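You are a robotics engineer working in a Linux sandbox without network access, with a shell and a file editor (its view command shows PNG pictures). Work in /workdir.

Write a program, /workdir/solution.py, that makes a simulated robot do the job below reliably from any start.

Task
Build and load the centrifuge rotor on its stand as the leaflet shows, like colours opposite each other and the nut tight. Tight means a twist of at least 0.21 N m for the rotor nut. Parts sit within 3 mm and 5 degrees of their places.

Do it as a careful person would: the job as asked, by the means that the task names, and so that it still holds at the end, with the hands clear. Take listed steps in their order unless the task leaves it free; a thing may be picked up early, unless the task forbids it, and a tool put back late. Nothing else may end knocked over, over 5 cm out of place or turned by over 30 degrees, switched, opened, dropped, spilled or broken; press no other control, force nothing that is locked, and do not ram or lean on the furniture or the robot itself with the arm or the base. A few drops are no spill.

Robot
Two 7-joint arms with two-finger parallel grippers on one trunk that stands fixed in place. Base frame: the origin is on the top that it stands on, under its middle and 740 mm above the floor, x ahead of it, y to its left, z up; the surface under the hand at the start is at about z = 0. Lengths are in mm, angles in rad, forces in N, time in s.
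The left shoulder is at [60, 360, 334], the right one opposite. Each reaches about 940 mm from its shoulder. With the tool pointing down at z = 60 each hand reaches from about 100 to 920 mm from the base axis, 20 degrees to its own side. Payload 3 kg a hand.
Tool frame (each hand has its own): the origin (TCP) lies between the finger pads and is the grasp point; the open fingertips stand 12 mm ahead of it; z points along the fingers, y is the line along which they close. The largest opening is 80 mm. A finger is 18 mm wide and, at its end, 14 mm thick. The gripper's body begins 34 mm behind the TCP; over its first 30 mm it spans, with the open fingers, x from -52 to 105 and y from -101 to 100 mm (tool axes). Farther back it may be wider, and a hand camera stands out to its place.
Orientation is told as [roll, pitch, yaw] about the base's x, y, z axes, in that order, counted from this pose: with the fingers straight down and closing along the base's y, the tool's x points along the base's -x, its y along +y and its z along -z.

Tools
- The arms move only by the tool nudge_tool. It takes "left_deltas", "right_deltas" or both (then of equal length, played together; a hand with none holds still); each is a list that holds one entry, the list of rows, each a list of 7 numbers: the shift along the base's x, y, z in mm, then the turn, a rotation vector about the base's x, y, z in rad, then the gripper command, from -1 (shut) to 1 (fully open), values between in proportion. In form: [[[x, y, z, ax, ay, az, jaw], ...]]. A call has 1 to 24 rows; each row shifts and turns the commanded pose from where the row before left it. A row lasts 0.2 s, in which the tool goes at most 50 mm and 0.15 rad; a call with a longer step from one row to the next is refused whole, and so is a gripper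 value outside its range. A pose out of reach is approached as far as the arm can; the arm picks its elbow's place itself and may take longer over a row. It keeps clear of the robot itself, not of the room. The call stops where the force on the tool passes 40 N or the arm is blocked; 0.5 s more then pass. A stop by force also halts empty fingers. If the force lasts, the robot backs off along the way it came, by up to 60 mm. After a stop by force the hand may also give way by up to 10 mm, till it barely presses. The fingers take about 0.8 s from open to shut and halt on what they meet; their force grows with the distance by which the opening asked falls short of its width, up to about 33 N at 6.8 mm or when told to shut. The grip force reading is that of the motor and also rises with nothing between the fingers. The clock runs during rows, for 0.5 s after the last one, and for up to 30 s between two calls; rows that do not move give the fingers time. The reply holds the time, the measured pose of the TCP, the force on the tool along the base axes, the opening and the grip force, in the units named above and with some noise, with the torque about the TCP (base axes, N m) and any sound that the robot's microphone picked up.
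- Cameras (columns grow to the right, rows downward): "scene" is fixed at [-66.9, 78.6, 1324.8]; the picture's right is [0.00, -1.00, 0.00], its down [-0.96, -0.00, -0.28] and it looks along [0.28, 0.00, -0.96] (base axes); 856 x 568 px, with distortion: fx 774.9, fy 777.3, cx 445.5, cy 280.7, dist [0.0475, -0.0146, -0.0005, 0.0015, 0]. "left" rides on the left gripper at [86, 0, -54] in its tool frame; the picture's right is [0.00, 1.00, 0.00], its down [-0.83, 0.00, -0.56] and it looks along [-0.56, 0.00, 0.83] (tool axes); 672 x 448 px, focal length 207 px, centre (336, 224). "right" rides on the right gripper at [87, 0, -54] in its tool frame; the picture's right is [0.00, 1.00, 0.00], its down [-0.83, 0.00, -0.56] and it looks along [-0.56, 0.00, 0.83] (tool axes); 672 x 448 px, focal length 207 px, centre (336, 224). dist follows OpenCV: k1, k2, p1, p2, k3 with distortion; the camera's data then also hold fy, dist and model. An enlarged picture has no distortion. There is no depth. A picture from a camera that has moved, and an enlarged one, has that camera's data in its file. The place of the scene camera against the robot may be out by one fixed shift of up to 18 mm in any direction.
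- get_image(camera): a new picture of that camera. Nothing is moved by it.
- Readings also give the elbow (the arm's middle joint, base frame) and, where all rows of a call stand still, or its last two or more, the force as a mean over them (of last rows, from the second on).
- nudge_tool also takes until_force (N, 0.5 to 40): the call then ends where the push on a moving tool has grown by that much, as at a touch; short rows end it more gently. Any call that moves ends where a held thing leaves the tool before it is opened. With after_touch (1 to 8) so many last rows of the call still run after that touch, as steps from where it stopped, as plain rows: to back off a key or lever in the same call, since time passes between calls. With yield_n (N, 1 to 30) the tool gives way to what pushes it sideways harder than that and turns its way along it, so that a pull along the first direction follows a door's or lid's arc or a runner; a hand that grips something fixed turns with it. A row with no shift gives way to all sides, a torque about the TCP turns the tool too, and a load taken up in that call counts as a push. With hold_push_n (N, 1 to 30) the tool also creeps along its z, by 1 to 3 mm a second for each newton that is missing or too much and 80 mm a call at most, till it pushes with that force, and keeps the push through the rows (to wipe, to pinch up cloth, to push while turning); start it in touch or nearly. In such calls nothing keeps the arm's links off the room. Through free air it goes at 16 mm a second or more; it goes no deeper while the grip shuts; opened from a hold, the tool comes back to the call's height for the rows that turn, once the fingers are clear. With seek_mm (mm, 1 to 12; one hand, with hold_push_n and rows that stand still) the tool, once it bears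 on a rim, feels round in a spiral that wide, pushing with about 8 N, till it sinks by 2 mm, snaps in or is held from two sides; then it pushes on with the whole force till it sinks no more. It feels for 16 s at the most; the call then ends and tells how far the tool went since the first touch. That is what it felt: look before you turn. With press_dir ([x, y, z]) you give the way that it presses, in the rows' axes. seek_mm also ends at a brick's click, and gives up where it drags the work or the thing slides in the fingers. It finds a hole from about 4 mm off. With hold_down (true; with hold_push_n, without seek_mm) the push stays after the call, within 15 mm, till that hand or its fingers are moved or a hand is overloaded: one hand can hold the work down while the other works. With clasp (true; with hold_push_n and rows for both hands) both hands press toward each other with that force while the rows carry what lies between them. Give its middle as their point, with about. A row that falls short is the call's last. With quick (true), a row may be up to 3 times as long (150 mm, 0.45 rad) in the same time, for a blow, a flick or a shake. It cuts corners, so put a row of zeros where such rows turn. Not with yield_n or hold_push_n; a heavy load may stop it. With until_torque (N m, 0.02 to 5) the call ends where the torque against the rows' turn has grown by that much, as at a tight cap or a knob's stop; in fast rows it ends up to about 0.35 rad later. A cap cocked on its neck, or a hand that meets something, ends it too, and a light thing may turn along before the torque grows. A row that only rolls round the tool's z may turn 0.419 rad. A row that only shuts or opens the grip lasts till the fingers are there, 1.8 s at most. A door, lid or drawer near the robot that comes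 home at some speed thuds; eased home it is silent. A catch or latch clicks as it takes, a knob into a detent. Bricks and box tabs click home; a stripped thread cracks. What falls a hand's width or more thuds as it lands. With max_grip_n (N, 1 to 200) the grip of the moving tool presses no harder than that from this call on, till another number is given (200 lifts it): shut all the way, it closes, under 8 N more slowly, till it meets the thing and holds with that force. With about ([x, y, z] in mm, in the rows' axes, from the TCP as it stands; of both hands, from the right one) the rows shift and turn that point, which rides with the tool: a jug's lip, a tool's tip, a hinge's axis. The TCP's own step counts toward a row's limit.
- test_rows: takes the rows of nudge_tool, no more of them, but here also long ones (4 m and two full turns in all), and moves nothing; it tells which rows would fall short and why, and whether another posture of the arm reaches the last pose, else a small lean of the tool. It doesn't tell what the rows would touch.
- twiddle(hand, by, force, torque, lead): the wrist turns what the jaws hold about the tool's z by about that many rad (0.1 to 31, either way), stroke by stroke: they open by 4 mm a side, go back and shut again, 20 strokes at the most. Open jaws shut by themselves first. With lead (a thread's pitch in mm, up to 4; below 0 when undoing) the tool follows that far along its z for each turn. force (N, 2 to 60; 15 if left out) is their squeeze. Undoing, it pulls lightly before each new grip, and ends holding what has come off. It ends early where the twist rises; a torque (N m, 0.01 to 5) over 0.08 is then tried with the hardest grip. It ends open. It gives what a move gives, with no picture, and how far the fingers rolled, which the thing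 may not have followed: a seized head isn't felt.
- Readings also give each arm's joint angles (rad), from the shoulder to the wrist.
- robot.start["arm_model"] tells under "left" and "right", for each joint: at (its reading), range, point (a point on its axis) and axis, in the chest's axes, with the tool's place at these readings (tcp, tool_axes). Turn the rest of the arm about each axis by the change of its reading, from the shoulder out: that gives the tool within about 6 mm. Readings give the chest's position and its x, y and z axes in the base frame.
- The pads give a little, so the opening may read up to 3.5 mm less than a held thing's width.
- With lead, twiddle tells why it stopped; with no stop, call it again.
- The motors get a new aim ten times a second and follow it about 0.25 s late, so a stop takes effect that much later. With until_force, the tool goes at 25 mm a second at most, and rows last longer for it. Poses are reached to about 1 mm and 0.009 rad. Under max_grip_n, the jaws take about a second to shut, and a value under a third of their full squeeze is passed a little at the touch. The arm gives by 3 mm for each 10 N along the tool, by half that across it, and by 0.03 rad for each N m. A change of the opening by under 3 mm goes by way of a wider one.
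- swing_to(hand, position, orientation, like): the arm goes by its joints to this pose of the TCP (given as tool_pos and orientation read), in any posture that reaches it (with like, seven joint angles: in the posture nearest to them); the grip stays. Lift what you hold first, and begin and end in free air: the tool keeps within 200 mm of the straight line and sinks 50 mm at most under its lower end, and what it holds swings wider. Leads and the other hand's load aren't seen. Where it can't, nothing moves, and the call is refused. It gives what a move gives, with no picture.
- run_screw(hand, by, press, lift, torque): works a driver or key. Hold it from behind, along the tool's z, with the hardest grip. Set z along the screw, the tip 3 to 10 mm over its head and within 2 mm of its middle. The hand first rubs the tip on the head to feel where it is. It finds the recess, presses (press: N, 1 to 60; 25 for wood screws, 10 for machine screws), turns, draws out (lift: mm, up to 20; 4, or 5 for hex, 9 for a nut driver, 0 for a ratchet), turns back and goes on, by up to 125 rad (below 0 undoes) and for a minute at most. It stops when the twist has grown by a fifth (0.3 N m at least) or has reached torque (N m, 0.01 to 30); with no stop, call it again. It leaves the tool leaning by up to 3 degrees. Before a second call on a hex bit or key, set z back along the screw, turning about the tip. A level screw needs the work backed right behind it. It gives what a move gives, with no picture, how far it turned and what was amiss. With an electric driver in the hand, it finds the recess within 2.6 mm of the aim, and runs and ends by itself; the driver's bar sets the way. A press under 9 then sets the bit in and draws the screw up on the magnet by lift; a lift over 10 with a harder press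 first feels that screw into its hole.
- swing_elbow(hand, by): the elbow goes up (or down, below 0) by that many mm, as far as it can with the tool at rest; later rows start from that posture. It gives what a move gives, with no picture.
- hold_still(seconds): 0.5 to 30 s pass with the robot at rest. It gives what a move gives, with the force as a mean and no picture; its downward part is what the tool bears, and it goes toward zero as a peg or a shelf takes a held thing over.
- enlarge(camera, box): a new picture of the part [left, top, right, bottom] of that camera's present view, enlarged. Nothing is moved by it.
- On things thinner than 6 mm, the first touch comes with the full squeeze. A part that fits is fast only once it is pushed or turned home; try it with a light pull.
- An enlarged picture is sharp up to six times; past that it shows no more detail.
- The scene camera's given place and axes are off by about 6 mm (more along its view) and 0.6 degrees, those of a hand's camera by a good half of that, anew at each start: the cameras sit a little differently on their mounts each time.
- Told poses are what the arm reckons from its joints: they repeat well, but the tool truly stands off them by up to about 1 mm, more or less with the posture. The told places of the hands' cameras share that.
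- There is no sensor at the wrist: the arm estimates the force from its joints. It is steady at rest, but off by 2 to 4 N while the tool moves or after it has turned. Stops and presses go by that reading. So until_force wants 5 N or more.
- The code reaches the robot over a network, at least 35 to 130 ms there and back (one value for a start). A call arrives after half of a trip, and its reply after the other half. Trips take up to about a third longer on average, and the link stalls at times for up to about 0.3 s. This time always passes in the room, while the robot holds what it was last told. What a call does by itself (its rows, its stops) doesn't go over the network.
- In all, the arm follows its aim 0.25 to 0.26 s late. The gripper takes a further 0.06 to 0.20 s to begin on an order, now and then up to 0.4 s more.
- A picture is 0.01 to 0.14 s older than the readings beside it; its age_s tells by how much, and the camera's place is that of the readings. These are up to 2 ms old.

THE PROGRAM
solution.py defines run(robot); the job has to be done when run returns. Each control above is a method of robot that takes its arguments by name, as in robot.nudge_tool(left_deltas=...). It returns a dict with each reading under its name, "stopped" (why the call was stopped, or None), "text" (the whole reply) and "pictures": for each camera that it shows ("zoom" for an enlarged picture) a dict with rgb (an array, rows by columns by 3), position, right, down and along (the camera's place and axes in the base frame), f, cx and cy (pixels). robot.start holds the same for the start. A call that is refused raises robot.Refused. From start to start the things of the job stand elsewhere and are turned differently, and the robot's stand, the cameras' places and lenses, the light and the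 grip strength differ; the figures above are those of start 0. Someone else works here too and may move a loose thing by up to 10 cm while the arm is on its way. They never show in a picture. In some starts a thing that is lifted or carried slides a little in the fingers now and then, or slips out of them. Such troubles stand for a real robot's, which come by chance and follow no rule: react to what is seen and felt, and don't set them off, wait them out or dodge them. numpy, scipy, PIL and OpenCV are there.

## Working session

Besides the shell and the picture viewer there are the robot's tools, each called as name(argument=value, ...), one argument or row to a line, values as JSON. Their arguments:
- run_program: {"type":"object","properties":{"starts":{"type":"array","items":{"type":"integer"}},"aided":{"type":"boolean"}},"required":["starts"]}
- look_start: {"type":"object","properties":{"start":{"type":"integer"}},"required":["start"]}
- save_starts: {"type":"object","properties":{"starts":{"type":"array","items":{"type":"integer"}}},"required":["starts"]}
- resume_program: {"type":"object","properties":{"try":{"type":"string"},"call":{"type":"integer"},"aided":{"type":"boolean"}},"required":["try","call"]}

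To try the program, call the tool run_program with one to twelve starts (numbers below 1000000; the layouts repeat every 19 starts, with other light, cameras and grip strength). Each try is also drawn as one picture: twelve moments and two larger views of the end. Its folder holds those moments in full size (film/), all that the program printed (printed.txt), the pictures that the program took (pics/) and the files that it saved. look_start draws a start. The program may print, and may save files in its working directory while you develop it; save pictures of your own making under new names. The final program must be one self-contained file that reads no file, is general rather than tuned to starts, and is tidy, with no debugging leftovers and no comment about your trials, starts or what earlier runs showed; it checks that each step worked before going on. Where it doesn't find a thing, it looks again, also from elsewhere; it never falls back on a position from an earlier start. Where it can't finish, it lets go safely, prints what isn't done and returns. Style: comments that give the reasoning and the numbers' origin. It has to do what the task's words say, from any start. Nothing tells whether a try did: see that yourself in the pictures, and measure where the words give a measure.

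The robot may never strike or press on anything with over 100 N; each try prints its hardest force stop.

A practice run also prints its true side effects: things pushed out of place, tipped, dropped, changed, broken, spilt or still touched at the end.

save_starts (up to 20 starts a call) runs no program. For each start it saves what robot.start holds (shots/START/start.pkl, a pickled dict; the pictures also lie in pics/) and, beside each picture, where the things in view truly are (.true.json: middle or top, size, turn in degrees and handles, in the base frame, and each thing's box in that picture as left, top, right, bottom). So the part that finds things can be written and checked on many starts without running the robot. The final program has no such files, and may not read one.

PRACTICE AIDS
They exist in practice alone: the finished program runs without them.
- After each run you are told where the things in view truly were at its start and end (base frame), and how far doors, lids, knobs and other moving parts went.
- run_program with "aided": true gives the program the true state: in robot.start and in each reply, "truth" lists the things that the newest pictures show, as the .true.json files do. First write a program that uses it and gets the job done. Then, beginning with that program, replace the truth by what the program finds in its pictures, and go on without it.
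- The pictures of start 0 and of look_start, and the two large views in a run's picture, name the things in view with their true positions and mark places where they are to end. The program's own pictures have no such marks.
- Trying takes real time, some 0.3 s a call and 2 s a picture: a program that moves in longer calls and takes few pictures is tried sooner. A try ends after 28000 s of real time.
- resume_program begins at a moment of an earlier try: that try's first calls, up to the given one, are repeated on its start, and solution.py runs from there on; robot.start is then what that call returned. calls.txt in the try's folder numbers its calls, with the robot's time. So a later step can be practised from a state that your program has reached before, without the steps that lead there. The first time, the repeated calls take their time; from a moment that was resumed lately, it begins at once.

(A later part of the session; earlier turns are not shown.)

```bash
cd /workdir; cat src/30_vision.py src/40_bench.py
```

```text
# ------------------------------------------------------------------------------------------------
# Vision: fitting a part's outline to a picture
# ------------------------------------------------------------------------------------------------

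def sample(image, pixels):
    """The image's values at (column, row) places, channels last."""
    flat = pixels.reshape(-1, 2).astype(np.float32)
    padded = np.concatenate([flat, np.zeros((-len(flat) % 1024 or 1024, 2), np.float32)]).reshape(-1, 1024, 2)
    values = cv2.remap(image, padded, None, cv2.INTER_LINEAR, borderMode=cv2.BORDER_REPLICATE)
    values = values.reshape(len(padded) * 1024, -1)
    return values[:len(flat)].reshape(*pixels.shape[:-1], values.shape[1])


class View:
    """A picture with its camera, set right by the camera's error on its mount (shift, turn)."""

    def __init__(self, picture, mount=np.zeros(6)):
        axes = np.column_stack([picture["right"], picture["down"], picture["along"]])
        self.told = np.array(picture["position"], float), Rotation.from_matrix(axes).as_matrix()
        self.rgb, self.f = picture["rgb"], picture["f"]
        self.centre = np.array([picture["cx"], picture["cy"]]) - 0.5  # told from the pixel's corner
        self.size = np.array(self.rgb.shape[1::-1])
        self.remount(mount)

    def remount(self, mount):
        position, axes = self.told
        self.eye, self.axes = position + axes @ mount[:3], axes @ turn(mount[3:])

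    def project(self, points):
        seen = (points - self.eye) @ self.axes
        return self.centre + self.f * seen[..., :2] / np.maximum(seen[..., 2:], 1e-3)

    def scale(self, points):
        """Pixels to the mm at these points."""
        return self.f / np.maximum((points - self.eye) @ self.axes[:, 2], 1e-3)

    def shows(self, pixels):
        return np.all((pixels >= 2) & (pixels <= self.size - 3), -1)

    def across(self, points, tangents):
        """Pixels of edge points, and the edges' normals there."""
        pixels = self.project(points)
        return pixels, unit(self.project(points + 0.1 * tangents) - pixels)[..., ::-1] * [-1, 1]

    def tone(self):
        """Log brightness, so that an edge counts alike in light and shade; the 25 tames noise in black."""
        return cv2.GaussianBlur(np.log(self.rgb.astype(np.float32) + 25), (0, 0), 1.0)

    def ridges(self):
        """Thin edges as (cos, sin) of twice their normal's angle, weighed by how they stand out of the grain."""
        dx, dy = cv2.Sobel(self.tone, cv2.CV_32F, 1, 0) / 8, cv2.Sobel(self.tone, cv2.CV_32F, 0, 1) / 8
        xx, xy, yy = (dx * dx).sum(-1), (dx * dy).sum(-1), (dy * dy).sum(-1)
        double, strength = np.arctan2(2 * xy, xx - yy), np.sqrt(xx + yy)
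        normal = np.stack([np.cos(double / 2), np.sin(double / 2)], -1)
        grid = np.indices(strength.shape)[::-1].transpose(1, 2, 0)
        crest = ((strength >= sample(strength, grid + normal)[..., 0])
                 & (strength > sample(strength, grid - normal)[..., 0]))
        grain = max(np.median(strength), 0.002)
        weight = crest * np.clip((strength - 2 * grain) / (strength + grain), 0, 1)
        return np.stack([weight * np.cos(double), weight * np.sin(double)], -1).astype(np.float32)

    def agreement(self, points, tangents, blur):
        """For each edge point: about 1 on an edge that runs its way, 0 on none, below 0 on one across."""
        field = cv2.GaussianBlur(self.ridges, (0, 0), blur) * np.float32(2.5 * blur)  # a line peaks at 1
        pixels, normal = self.across(points, tangents)
        found, (nx, ny) = sample(field, pixels), np.moveaxis(normal, -1, 0)
        return np.clip(found[..., 0] * (nx * nx - ny * ny) + found[..., 1] * 2 * nx * ny, -1, 1) * self.shows(pixels)

    def snap(self, pixels, normal, reach):
        """The nearest strong edge within about `reach` px along each normal, and its strength."""
        offsets = np.arange(-int(2 * reach) - 3, int(2 * reach) + 4) * 0.5
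        line = pixels[:, None] + normal[:, None] * offsets[:, None]
        aside = normal[:, None, ::-1] * [-1.5, 1.5]
        tone = sum(sample(self.tone, line + k * aside) for k in (-1, 0, 1)) / 3
        slope = length(tone[:, 2:] - tone[:, :-2])
        before, here, after, offsets = slope[:, :-2], slope[:, 1:-1], slope[:, 2:], offsets[2:-2]
        merit = np.where((here > before) & (here >= after), np.sqrt(here) * np.exp(-0.7 * (offsets / reach) ** 2), 0)
        best = np.arange(len(pixels)), merit.argmax(1)
        bend = np.minimum(before[best] - 2 * here[best] + after[best], -1e-9)
        found = merit[best] > 0
        shift = np.where(found, offsets[best[1]] + 0.25 * (before[best] - after[best]) / bend, 0)
        return pixels + normal * shift[:, None], np.where(found, here[best], 0)


def shifts(*vectors):
    """Freedoms of a fit, each as the largest twist (shift, turn) to be expected: these shift."""
    return [np.concatenate([v, np.zeros(3)]) for v in vectors]


def turns(*vectors):
    """Freedoms of a fit that turn about its pivot."""
    return [np.concatenate([np.zeros(3), v]) for v in vectors]


class Marks:
    """Points of a part's outline paired with the edges next to them in one view."""

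    def __init__(self, view, part, outline, reach):
        points, tangents = outline
        pixels, self.normal = view.across(part.at(points), tangents @ part.axes.T)
        self.edge, strength = view.snap(pixels, self.normal, reach)
        self.view, self.points, self.soft = view, points, reach / 3
        self.weight = np.clip(strength / 0.05, 0, 1) * view.shows(pixels)  # a slope of 5 % a pixel counts fully

    def misses(self, part, soft=None):
        """Pixels between outline and edges, flattened (Cauchy) so that wrong pairs hardly pull."""
        soft = soft or self.soft
        miss = ((self.view.project(part.at(self.points)) - self.edge) * self.normal).sum(-1)
        return self.weight * np.sign(miss) * soft * np.sqrt(np.log1p((miss / soft) ** 2))


def search(part, view, freedoms, others, pivot):
    """The pose within the freedoms whose outline agrees best, by ever finer rounds of random tries."""
    rng, freedoms = np.random.default_rng(0), np.array(freedoms)
    points, tangents = part.outline(view, others)
    every = len(points) // 250 + 1
    arms, tangents = part.at(points[::every]) - pivot, tangents[::every] @ part.axes.T
    if len(arms) < 10:
        return part
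    # How many pixels each freedom spans tells how fine the first round can be.
    spans = np.array([length(view.project(pivot + arms + f[:3] + np.cross(f[3:], arms))
                             - view.project(pivot + arms)).mean() for f in freedoms]) + 1e-3
    blur = max(1.5, 1.2 * (np.prod(2 * np.maximum(spans, 3)) / 3000) ** (1 / len(spans)))
    tries = rng.uniform(-1, 1, (3000, len(spans)))
    tries[0] = 0
    while True:
        twists = tries @ freedoms
        rotation = np.swapaxes(turn(twists[:, 3:]), 1, 2)
        score = view.agreement(pivot + twists[:, None, :3] + arms @ rotation, tangents @ rotation, blur).mean(1)
        leaders = tries[np.argsort(-score)[:25]]
        if blur <= 1.5:
            return part.moved(leaders[0] @ freedoms, pivot)
        tries = np.repeat(leaders, 24, 0) + rng.normal(0, 1, (600, len(spans))) * np.minimum(0.7 * blur / spans, 0.3)
        tries, blur = np.clip(np.vstack([leaders, tries]), -1.1, 1.1), max(1.5, blur * 0.65)


def settle(part, view, freedoms, others, pivot, reaches=(4, 3, 2, 2)):
    """Pull the outline onto the nearest edges. A light spring holds what the picture leaves open."""
    outline, amounts, freedoms = part.outline(view, others), np.zeros(len(freedoms)), np.array(freedoms)
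    if len(outline[0]) < 10:
        return part
    for reach in reaches:
        marks = Marks(view, part.moved(amounts @ freedoms, pivot), outline, reach)
        amounts = least_squares(lambda a: np.concatenate([marks.misses(part.moved(a @ freedoms, pivot)), 2 * a]),
                                amounts, max_nfev=8).x
    return part.moved(amounts @ freedoms, pivot)


def likeness(part, view, others=()):
    """How well the picture bears out the part at this pose: 1 if every edge is there, about 0 by chance."""
    points, tangents = part.outline(view, others)
    if len(points) < 10:
        return 0.0
    return float(view.agreement(part.at(points), tangents @ part.axes.T, 1.5).mean())


def fit(part, view, freedoms, others=(), pivot=None, fine=()):
    """The part as the view shows it, and their likeness. Freedoms in `fine` are too small to need a search."""
    pivot = part.top if pivot is None else pivot
    found = search(part, view, freedoms, others, pivot)
    pivot = found.at((pivot - part.position) @ part.axes)
    found = settle(found, view, [*freedoms, *fine], others, pivot)
    return found, likeness(found, view, others)


# ------------------------------------------------------------------------------------------------
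# The bench: what stands where
# ------------------------------------------------------------------------------------------------

def outside(excess):
    """Signed distance from a box or cylinder, given how far a point is past each of its bounds."""
    return length(np.maximum(excess, 0)) + np.minimum(excess.max(-1), 0)


class Bench:
    """All that an arm must keep clear of, besides the other arm."""

    def __init__(self, start):
        self.stand, self.loose, self.fitted = None, [], []
        # The camera pole on the trunk with its foot and clamp, measured in hand camera pictures,
        # and the scene camera. Cylinders are (middle, axis, radius, half length).
        self.posts = [(np.array([0, 0, 42.0]), UP, 53, 42), (np.array([-18, 0, 700.0]), UP, 20, 620),
                      (np.array(start["pictures"]["scene"]["position"]), UP, 90, 90)]
        self.clamp = (np.array([-26, 0, 96.0]), np.eye(3), np.array([95, 28, 12]))  # (middle, axes, half sizes)
        # Till the survey is done: the kit is under 160 mm high, the leaflet behind it under 270,
        # and a wall may stand 200 mm from the left shoulder.
        self.boxes = [(np.array([350, 0, 0.0]), np.eye(3), np.array([200, 900, 160])),
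                      (np.array([700, 0, 0.0]), np.eye(3), np.array([120, 900, 270]))]
        self.walls = np.array([900.0, start["arm_model"]["left"]["point"][0][1] + 200])
        self.clutter = None

    def gap(self, centres, radii, without=(), table=True):
        """Least distance between the balls along the last axis of `centres` and the things here."""
        posts, boxes = list(self.posts), [self.clamp, *self.boxes]
        for part in [*self.loose, *self.fitted] + ([self.stand] if self.stand else []):
            if part not in without:
                posts += [(part.at((x, y, (z0 + z1) / 2)), part.axes[:, 2], r, (z1 - z0) / 2)
                          for x, y, r, z0, z1 in part.kind.hull]
        if self.stand:
            boxes.append((self.stand.position, self.stand.axes, np.array([70, 70, 12])))
        distance = (self.walls - centres[..., :2]).min(-1)
        if table:
            distance = np.minimum(distance, centres[..., 2])
        low, high = centres.reshape(-1, 3).min(0), centres.reshape(-1, 3).max(0)
        for middle, axis, radius, half in posts:
            if length(middle - np.clip(middle, low, high)) < radius + half + radii.max() + 50:
                offset = centres - middle
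                along = offset @ axis
                aside = np.sqrt(np.maximum((offset ** 2).sum(-1) - along ** 2, 0))
                distance = np.minimum(distance, outside(np.stack([aside - radius, np.abs(along) - half], -1)))
        for middle, axes, half in boxes:
            distance = np.minimum(distance, outside(np.abs((centres - middle) @ axes) - half))
        if self.clutter is not None:
            distance = np.minimum(distance, self.clutter.distance(centres))
        return (distance - radii).min(-1)
```

```bash
cd /workdir; cat src/50_arm.py
```

```text
# ------------------------------------------------------------------------------------------------
# Arms: kinematics, shape and motion
# ------------------------------------------------------------------------------------------------

FINGERTIP = 12.0  # the fingertips stand this far ahead of the TCP


def finger_balls(opening):
    """The fingers in the tool frame: 18 wide, 14 thick at the tip and thicker toward the root."""
    y = opening / 2
    return np.vstack([rod((x, s * (y + 7), 5), (x, s * (y + 7), -5), 7, 10) for s in (1, -1) for x in (3, -3)]
                     + [rod((0, s * (y + 12), -18), (0, s * (y + 17), -30), 10, 14) for s in (1, -1)])


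# The gripper in the tool frame, from its stated extent and a side picture: body, the box on its
# back, camera with its stalk, and wrist flange.
GRIPPER = np.vstack(
    [rod((s * x, -88, z), (s * x, 88, z), r, 18) for s in (1, -1) for x, z, r in
     ((9, -48, 14), (16, -68, 16), (16, -86, 16))]
    + [rod((-42, y, -50), (-42, y, -72), 11, 11) for y in (7, -7)]
    + [rod((86, 0, -54), (86, 0, -54), 22, 1), rod((65, 0, -68), (32, 0, -87), 10, 15),
       rod((0, -62, -118), (0, 62, -118), 32, 32), rod((0, 0, -130), (0, 0, -170), 46, 20)])


def carried(balls, position, axes):
    """Centres of balls that ride on a pose (or on a stack of poses)."""
    return position[..., None, :] + balls[:, :3] @ np.swapaxes(axes, -1, -2)


class Chain:
    """One arm's kinematics, from robot.start, and its links as balls. Postures may be stacked."""

    def __init__(self, start, name):
        model, chest = start["arm_model"][name], np.array(start["chest position"])
        self.side = 1 if name == "left" else -1
        self.at, self.range = np.array(model["at"]), np.array(model["range"])
        self.axis, self.point = unit(np.array(model["axis"])), np.array(model["point"]) + chest
        self.tcp = np.array(model["tcp"]) + chest
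        self.tool = Rotation.from_matrix(np.array(model["tool_axes"]).T).as_matrix()
        self.shoulder = self.point[0]

        # Link sizes are read off the pictures. The arms mirror each other, so the housings that
        # stand out along joints 2, 4 and 6 change sides.
        shoulder, upper, elbow, wrist = self.point[1:5]
        out2, out4, out6 = -self.side * self.axis[[1, 3, 5]]
        upper = shoulder + 170 * unit(upper - shoulder)
        back = self.axis[4] * np.sign(self.axis[4] @ (elbow - wrist))
        foot = shoulder - 274 * UP

        def tool(*point):
            return self.tcp + self.tool @ point

        rods = [(0, foot - 85 * X, foot, 72), (0, foot, shoulder - 180 * UP, 62),
                (1, shoulder - 170 * UP, shoulder - 68 * out2, 60), (2, shoulder + 68 * out2, upper, 60),
                (3, upper, elbow + 50 * out4, 60), (4, elbow - 52 * out4, wrist + 270 * back, 60),
                (5, wrist + 270 * back, wrist + 215 * back, 55),
                (5, wrist + 200 * back + 60 * out6, wrist + 60 * back + 90 * out6, 36),
                (5, wrist + 85 * out6, wrist + 30 * out6, 47), (6, wrist - 10 * out6, tool(0, 0, -207), 48),
                (6, tool(0, 0, -245), tool(0, 0, -170), 46), (7, tool(0, 0, -160), tool(0, 0, -125), 46),
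                (7, tool(0, -74, -66), tool(0, 74, -66), 34), (7, tool(0, -62, -112), tool(0, 62, -112), 32),
                (7, tool(87, 0, -54), tool(30, 0, -85), 20), (7, tool(-30, 0, -60), tool(-30, 0, -60), 24),
                (7, tool(0, -52, -12), tool(0, 52, -12), 18)]
        strings = [rod(a, b, r, 0.75 * r) for _, a, b, r in rods]
        self.link = np.concatenate([[link] * len(s) for (link, *_), s in zip(rods, strings)])
        self.centre, self.radius = np.vstack(strings)[:, :3], np.vstack(strings)[:, 3]

    def frames(self, q):
        """Rotation and shift of links 0 to 7 against where they were at the start."""
        q = np.asarray(q, float)
        rotations = [np.broadcast_to(np.eye(3), (*q.shape[:-1], 3, 3))]
        shifts = [np.zeros((*q.shape[:-1], 3))]
        for i in range(7):
            cross, angle = np.cross(np.eye(3), self.axis[i]), (q[..., i] - self.at[i])[..., None, None]
            joint = np.eye(3) + np.sin(angle) * cross + (1 - np.cos(angle)) * (cross @ cross)
            shifts.append(shifts[-1] + apply(rotations[-1], self.point[i] - joint @ self.point[i]))
            rotations.append(rotations[-1] @ joint)
        return np.stack(rotations, -3), np.stack(shifts, -2)

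    def pose(self, q):
        rotation, shift = self.frames(q)
        return rotation[..., 7, :, :] @ self.tcp + shift[..., 7, :], rotation[..., 7, :, :] @ self.tool

    def balls(self, q):
        rotation, shift = self.frames(q)
        return apply(rotation[..., self.link, :, :], self.centre) + shift[..., self.link, :]

    def solve(self, position, axes, seed, rounds=40):
        """The posture for a pose, by least joint motion from seed, which is how nudge_tool moves too."""
        q, lever = np.array(seed, float), 300.0  # a radian counts as much as 300 mm
        for _ in range(rounds):
            rotation, shift = self.frames(q)
            tcp = rotation[..., 7, :, :] @ self.tcp + shift[..., 7, :]
            miss = np.concatenate(
                [position - tcp, lever * turn_between(rotation[..., 7, :, :] @ self.tool, axes)], -1)
            size = length(miss)
            if size.max() < 0.05:
                break
            axis = apply(rotation[..., :7, :, :], self.axis)
            point = apply(rotation[..., :7, :, :], self.point) + shift[..., :7, :]
            jacobian = np.concatenate([np.cross(axis, tcp[..., None, :] - point), lever * axis], -1)
            step = miss * np.minimum(1, 80 / np.maximum(size, 1e-9))[..., None]
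            damped = np.swapaxes(jacobian, -1, -2) @ jacobian + 25 * np.eye(6)
            q += (jacobian @ np.linalg.solve(damped, step[..., None]))[..., 0]
        return q, size < 0.5

    def slack(self, q):
        """Distance to the nearest joint stop. An elbow straighter than 0.7 rad counts as at its stop."""
        stops = np.minimum(q - self.range[:, 0], self.range[:, 1] - q).min(-1)
        return np.minimum(stops, q[..., 3] - 0.7)

    def plain(self, position, axes):
        """A seed for the plain posture: elbow up, and the arm in the upright plane through the tool."""
        way = bearing(position - self.shoulder)
        roll = wrap(self.side * (bearing(-axes[..., 0]) - way) - self.range[6].mean()) + self.range[6].mean()
        seed = np.zeros((*roll.shape, 7)) + [0, 0, 0, 2.3, 0, 0.85, 0]
        seed[..., 0], seed[..., 6] = -self.side * way, roll
        return seed

    def parked(self, work):
        """Upper arm upright and the hand high ahead; the shoulder shows its slim side to `work`."""
        way = work - self.shoulder
        twist = -self.side * bearing(way) if length(way[:2]) < 350 else 0.0
        return np.array([twist, 0, -twist, 1.35, 0, np.pi - 1.35, 0])


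def gap(a, a_radius, b, b_radius):
    """Least distance between two sets of balls."""
    square = (a ** 2).sum(-1)[..., :, None] + (b ** 2).sum(-1)[..., None, :] - 2 * a @ np.swapaxes(b, -1, -2)
    return (np.sqrt(np.maximum(square, 0)) - a_radius[:, None] - b_radius).min((-1, -2))


class Hand:
    """One arm with its gripper and camera. Its attributes follow the newest readings."""

    def __init__(self, robot, name):
        self.robot, self.name, self.chain = robot, name, Chain(robot.start, name)
        self.mount = np.zeros(6)  # the camera's error on its mount, in its own axes
        self.other = None         # the other Hand
        self.held = None          # the Part in the fingers, posed in the tool frame
        self.read(robot.start)
        self.opening = min(self.width, 80.0)
        self.lens = robot.start["pictures"][name]
        eye, axes = View(self.lens).told
        self.camera = (eye - self.position) @ self.axes, self.axes.T @ axes

    def read(self, reply):
        self.position = np.array(reply[self.name + "_tool_pos"], float)
        self.axes = Rotation.from_euler("xyz", reply[self.name + "_orientation"]).as_matrix() @ tool_axes(0)
        self.q = np.array(reply[self.name + "_joint angles"], float)
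        self.force = np.array(reply[self.name + "_ft_force"], float)
        self.moment = np.array(reply[self.name + "_moment"], float)
        self.width = reply[self.name + "_gripper_width"]
        return reply

    def rows(self, rows, **options):
        rows = [[*map(float, row), float(self.opening / 40 - 1)] for row in rows]
        return self.read(self.robot.nudge_tool(**{self.name + "_deltas": [rows]}, **options))

    def jaws(self, opening, **options):
        self.opening = float(np.clip(opening, 0, 80))
        return self.rows(np.zeros((1, 6)), **options)

    def glide(self, position, axes=None, step=20.0, **options):
        """Move in a straight line and let the arm settle. Returns why it was stopped, if it was."""
        change = np.concatenate([position - self.position,
                                 np.zeros(3) if axes is None else turn_between(self.axes, axes)])
        count = max(1, int(np.ceil(length(change[:3]) / step)), int(np.ceil(length(change[3:]) / 0.1)))
        rows = [change / count] * count + [np.zeros(6)]
        for first in range(0, len(rows), 24):
            stopped = self.rows(rows[first:first + 24], **options)["stopped"]
            if stopped:
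                return stopped
        return None

    def move(self, position, axes=None, step=20.0):
        """A glide through free air, which has to arrive."""
        stopped = self.glide(position, axes, step)
        if stopped or length(self.position - position) > 4:
            raise Setback(f"the {self.name} hand did not arrive ({stopped or 'out of reach'})")

    def swing(self, goal, depth=0):
        """Go straight in joint space. What swing_to refuses as one piece is tried in halves."""
        position, axes = self.chain.pose(goal)
        angles = Rotation.from_matrix(axes @ tool_axes(0).T).as_euler("xyz")
        try:
            reply = self.read(self.robot.swing_to(hand=self.name, position=position.tolist(),
                                                  orientation=angles.tolist(), like=goal.tolist()))
        except self.robot.Refused as refusal:
            if depth == 2:
                raise Setback(f"the {self.name} arm refuses a posture ({refusal})") from None
            self.swing((self.q + goal) / 2, depth + 1)
            return self.swing(goal, depth + 1)
        if reply["stopped"] or length(self.position - position) > 8:
            raise Setback(f"the {self.name} arm was stopped on its way ({reply['stopped']})")

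    def wide(self):
        return View(self.robot.get_image(camera=self.name)["pictures"][self.name], self.mount)

    def zoom(self, points, margin):
        """An enlarged picture of these points and `margin` mm around them."""
        eye, axes = self.position + self.axes @ self.camera[0], self.axes @ self.camera[1]
        whole = View(dict(self.lens, position=eye, right=axes[:, 0], down=axes[:, 1], along=axes[:, 2]),
                     self.mount)
        points = np.reshape(points, (-1, 3))
        pixels, pad = whole.project(points), margin * whole.scale(points)[:, None]
        low, high = (pixels - pad).min(0), (pixels + pad).max(0)
        half = whole.size / 2 * np.clip(((high - low) / whole.size).max(), 1 / 6, 0.95)  # sharp up to 6 times
        middle = np.clip((low + high) / 2, half, whole.size - half)
        box = [int(v) for v in (*(middle - half), *(middle + half))]
        return View(self.robot.enlarge(camera=self.name, box=box)["pictures"]["zoom"], self.mount)
```

```bash
cd /workdir; cat src/60_plan.py src/70_job.py
```

```text
# ------------------------------------------------------------------------------------------------
# Planning: postures and paths that keep clear of the room and of the robot
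# ------------------------------------------------------------------------------------------------

ROOM_GAP = 15.0   # kept from things on the way: the survey is good to a few mm, a path to about 10
ROBOT_GAP = 10.0  # the robot itself halts where these balls are some 3 mm apart
JOINT_SLACK = 0.03


def robot_gap(hand, q, other_q):
    """Least distance of the arm from its own shoulder and from the other arm."""
    chain, other = hand.chain, hand.other.chain
    balls, near, far = chain.balls(q), chain.link <= 2, chain.link >= 5
    moving = chain.link >= 3
    return np.minimum(gap(balls[..., near, :], chain.radius[near], balls[..., far, :], chain.radius[far]),
                      gap(balls[..., moving, :], chain.radius[moving], other.balls(other_q), other.radius))


def arm_gap(hand, q, bench):
    """Least distance of the links between shoulder and gripper from the room."""
    chain = hand.chain
    links = (chain.link >= 3) & (chain.link <= 6)
    return bench.gap(chain.balls(q)[..., links, :], chain.radius[links])


def route(hand, goal, bench, rng):
    """Postures from the present one to `goal`, each reached from the last in a straight joint move."""
    chain = hand.chain
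    balls = np.vstack([GRIPPER, finger_balls(hand.width)] + ([hand.held.balls()] if hand.held else []))

    def margins(q):
        position, axes = chain.pose(q)
        room = np.minimum(bench.gap(carried(balls, position, axes), balls[:, 3]), arm_gap(hand, q, bench))
        return np.stack([room, robot_gap(hand, q, hand.other.q), chain.slack(q), -lean(-axes[..., 2])], -1)

    # Tight ends loosen a demand only next to themselves. The tool leans by 1 rad at the most.
    ends = np.array([hand.q, goal])
    wanted = np.array([ROOM_GAP, ROBOT_GAP, JOINT_SLACK, -1.0])
    lack = np.maximum(wanted - margins(ends) + [2, 2, 0.01, 0.02], 0)

    def free(a, b):
        q = np.linspace(a, b, int(np.abs(b - a).max() / 0.035) + 2)
        nearness = np.clip(2 - np.abs(q[:, None] - ends).max(-1) / 0.25, 0, 1)
        return bool(np.all(margins(q) >= wanted - (nearness[..., None] * lack).max(1)))

    if free(*ends):
        return [goal]
    # Two random trees grow from the ends till they meet (RRT-Connect).
    trees = [([ends[0]], [None]), ([ends[1]], [None])]

    def grow(tree, aim):
        nodes, parents = tree
        nearest = int(length(np.array(nodes) - aim).argmin())
        way = aim - nodes[nearest]
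        node = nodes[nearest] + way * min(1, 0.5 / max(length(way), 1e-9))
        if not free(nodes[nearest], node):
            return None
        nodes.append(node)
        parents.append(nearest)
        return node

    def branch(tree):
        index, nodes = len(tree[0]) - 1, []
        while index is not None:
            nodes.append(tree[0][index])
            index = tree[1][index]
        return nodes

    for attempt in range(3000):
        mine, theirs = trees[attempt % 2], trees[1 - attempt % 2]
        aim = ends[0] + rng.uniform(-0.1, 1.1) * (ends[1] - ends[0]) + rng.normal(0, rng.choice([0.3, 0.8]), 7)
        node = reached = grow(mine, aim)
        while reached is not None:
            reached = grow(theirs, node)
            if reached is not None and np.allclose(reached, node):
                path, kept = branch(trees[0])[::-1] + branch(trees[1])[1:], [0]
                while kept[-1] < len(path) - 1:
                    kept.append(next(j for j in range(len(path) - 1, kept[-1], -1)
                                     if j == kept[-1] + 1 or free(path[kept[-1]], path[j])))
                return [path[j] for j in kept[1:]]
    raise Setback(f"no clear path for the {hand.name} arm")


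def travel(hand, goal, bench, rng):
    """Go to a posture. Long legs are cut up, so that swing_to stays on the path that was checked."""
    if np.abs(goal - hand.q).max() < 0.02:
        return
    for stop in route(hand, goal, bench, rng):
        pieces = int(np.ceil((np.abs(stop - hand.q) / [0.9, 0.7, 0.9, 0.7, 0.9, 0.9, 2.5]).max()))
        for posture in np.linspace(hand.q, stop, pieces + 1)[1:]:
            hand.swing(posture)


def worry(value, least, easy):
    """A cost that is 0 from `easy` up, 1 at `least` and infinite below."""
    return np.where(value < least, np.inf, np.clip((easy - value) / (easy - least), 0, 1) ** 2)


def postures(hand, stations, axes, extra, bench, rng, wild):
    """Cost the ways in which an arm can pass straight through each row of TCP stations.

    stations is (ways, points, 3), axes (ways, 3, 3) and extra a cost that each way comes with.
    Plain postures are tried, or, with `wild`, a thousand with the elbow or wrist swung round:
    only those reach the ground next to a shoulder. Returns costs, way numbers and postures.
    """
    chain, way = hand.chain, np.arange(len(stations))
    if wild:
        liking = np.exp(extra.min() - extra)
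        way = rng.choice(way, 1000, p=liking / liking.sum())
    q = chain.plain(stations[way, 0], axes[way])
    if wild:
        swivel, flip = rng.normal(0, 0.7, len(way)), rng.uniform(-2.8, 2.8, len(way)) * (rng.random(len(way)) < 0.6)
        q += np.outer(swivel, [1, 0, -1, 0, 0, 0, 0]) + np.outer(flip, [0, 0, 0, 0, 1, 0, -1])
        q += rng.normal(0, 0.25, q.shape)
        q[:, 5] -= 0.3 * np.abs(flip)
    path = []
    for i in range(stations.shape[1]):
        q, found = chain.solve(stations[way, i], axes[way], q)
        if i == 0:
            q = wrap(q - chain.range.mean(1)) + chain.range.mean(1)
        keep = found & (chain.slack(q) >= JOINT_SLACK)
        way, q, path = way[keep], q[keep], [p[keep] for p in (*path, q)]
        if not len(way):
            return np.zeros(0), way, None
    path = np.stack(path, 1)
    other_q = hand.other.chain.parked(stations[0, 0])
    oddness = np.abs(path[:, 0] - chain.plain(stations[way, 0], axes[way])) @ [0.3, 0, 0.3, 0, 0.8, 0, 0]
    cost = (extra[way] + oddness + 0.05 * path[:, 0, 6] ** 2 + 1.5 * worry(chain.slack(path).min(1), JOINT_SLACK, 0.3)
            + 3 * worry(np.min([robot_gap(hand, p, other_q) for p in path.swapaxes(0, 1)], 0), ROBOT_GAP, 45)
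            + 3 * worry(np.min([arm_gap(hand, p, bench) for p in path.swapaxes(0, 1)], 0), ROOM_GAP, 50))
    return cost, way, path


def choose(hands, stations, axes, extra, bench, rng):
    """The cheapest (hand, way number, postures at the stations), or None if there is no way at all."""
    usable = np.flatnonzero(np.isfinite(extra))
    best, lowest = None, np.inf
    for wild in (False, True, True) if len(usable) else ():
        for hand in hands:
            cost, way, path = postures(hand, stations[usable], axes[usable], extra[usable], bench, rng, wild)
            if len(cost) and cost.min() < lowest:
                lowest, best = cost.min(), (hand, usable[way[cost.argmin()]], path[cost.argmin()])
        if lowest < extra[usable].min() + 1.2:  # an odd posture would hardly do better
            break
    return best


CELL=4.0
def ground():
    return np.stack(np.meshgrid(np.arange(-80,800,CELL),np.arange(-620,780,CELL),indexing='ij'),-1)
def find_stand(views):
    G=ground(); P=np.dstack([G,np.full(G.shape[:2],12.)]); vote=0; n=0
    for v in views:
        u=v.project(P); ok=v.shows(u)&(u[...,1]<280); t=sample(np.log(v.rgb.astype(np.float32)+10),u)
        a,b=t[...,0]-t[...,1],t[...,2]-t[...,1]; mid=ok&(G[...,0]>100)&(G[...,0]<500)&(abs(G[...,1])<400)
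        a=a-np.median(a[mid]); b=b-np.median(b[mid])
        vote=vote+(ok&(a<-.15)&(b>-.35)&(b<.05)); n=n+ok
    s=cv2.blur((vote/np.maximum(n,1)).astype(np.float32),(35,35)); i=np.unravel_index(s.argmax(),s.shape); print('teal',s.max(),G[i])
    return Part(STAND,[*G[i],0])

class Job:
    def __init__(self, robot):
        self.robot, self.rng, self.bench = robot, np.random.default_rng(0), Bench(robot.start)
        self.hands = left, right = Hand(robot, "left"), Hand(robot, "right")
        left.other, right.other = right, left
    def reach(self, hand, position, axes):
        q, found = hand.chain.solve(position, axes, hand.chain.plain(position, axes))
        travel(hand, q, self.bench, self.rng)
    def park(self, hand, work=np.array([400.0, 0, 0])):
        travel(hand, hand.chain.parked(work), self.bench, self.rng)
    def calibrate(self, hand, stand):
        marks, unknown = [], np.zeros(9); side=hand.chain.side
        for offset, yaw in (((0,0,250), -2.9), ((0,0,178), -2.9), ((0,0,178), -1.7), ((0,0,178), -0.5), ((0,0,178), 0.7), ((30,70*side,220), 0)):
            here=stand.moved(np.r_[unknown[6:8],0,0,0,unknown[8]],stand.position)
            self.reach(hand, here.position + offset, tool_axes(side * yaw)); hand.rows(np.zeros((1,6)))
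            view = hand.zoom(here.at([(70,70,0),(70,-70,0),(-70,70,0),(-70,-70,0),(0,0,146)]), 12); DATA['cal_'+hand.name].append(view)
            if not marks:
                here,l=fit(here,view,shifts(20*X,20*Y)+turns(np.pi/4*UP),pivot=here.position); stand=here
            seen,l = fit(here, view, shifts(6*X,6*Y,6*UP), fine=turns(.03*X,.03*Y,.03*UP))
            marks.append(Marks(view, seen, seen.outline(view), 2))
            def misses(u):
                p=stand.moved(np.r_[u[6:8],0,0,0,u[8]],stand.position); o=[u[:3]/4,u[3:6]/.005]
                for m in marks: m.view.remount(u[:6]); o.append(m.misses(p,3))
                return np.concatenate(o)
            r=least_squares(misses,unknown,x_scale=[1,1,1,.005,.005,.005,1,1,.01]); unknown=r.x; hand.mount=unknown[:6]; misses(unknown)
            here=stand.moved(np.r_[unknown[6:8],0,0,0,unknown[8]],stand.position)
            print(hand.name,'like %.2f'%l,unknown[:3].round(2),unknown[3:6].round(4),here.position.round(2),round(here.yaw,4),np.median(abs(r.fun)).round(2))
        return here
DATA={'cal_left':[],'cal_right':[],'wide':[],'truth':{}}
def run(robot):
    import pickle,time
    t0=time.process_time()
    get=robot.get_image
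    def gi(**k):
        r=get(**k)
        for t in r.get('truth',[]): DATA['truth'][(t['name'],tuple(t['centre']))]=t
        return r
    robot.get_image=gi
    job=Job(robot); stand=None
    for h in job.hands: h.move(h.position+UP*max(330-h.position[2],5),step=40)
    for h in job.hands:
        job.park(h.other); s=h.chain.side; views=[]
        def shot(p,yaw):
            job.reach(h,np.array(p,float),tool_axes(s*yaw)); v=h.wide(); views.append(v); DATA['wide'].append((h.name,v,h.q,h.other.q))
        shot((450,330*s,300),0); shot((450,330*s,300),-3.1); shot((340,60*s,300),-3.1)
        if stand is None: stand=find_stand(views); job.bench.boxes[0][2][2]=130
        stand=job.calibrate(h,stand); DATA['stand_'+h.name]=(stand.position,stand.axes); DATA['mount_'+h.name]=h.mount
        shot((420,30*s,300),0)
    pk=lambda v:dict(position=v.told[0],right=v.told[1][:,0],down=v.told[1][:,1],along=v.told[1][:,2],f=v.f,cx=v.centre[0]+.5,cy=v.centre[1]+.5,rgb=v.rgb)
    for k in('cal_left','cal_right'): DATA[k]=[pk(v) for v in DATA[k]]
    DATA['wide']=[(n,pk(v),q,o) for n,v,q,o in DATA['wide']]; DATA['start']=robot.start
    pickle.dump(DATA,open('survey.pkl','wb')); print('cpu',time.process_time()-t0)
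```

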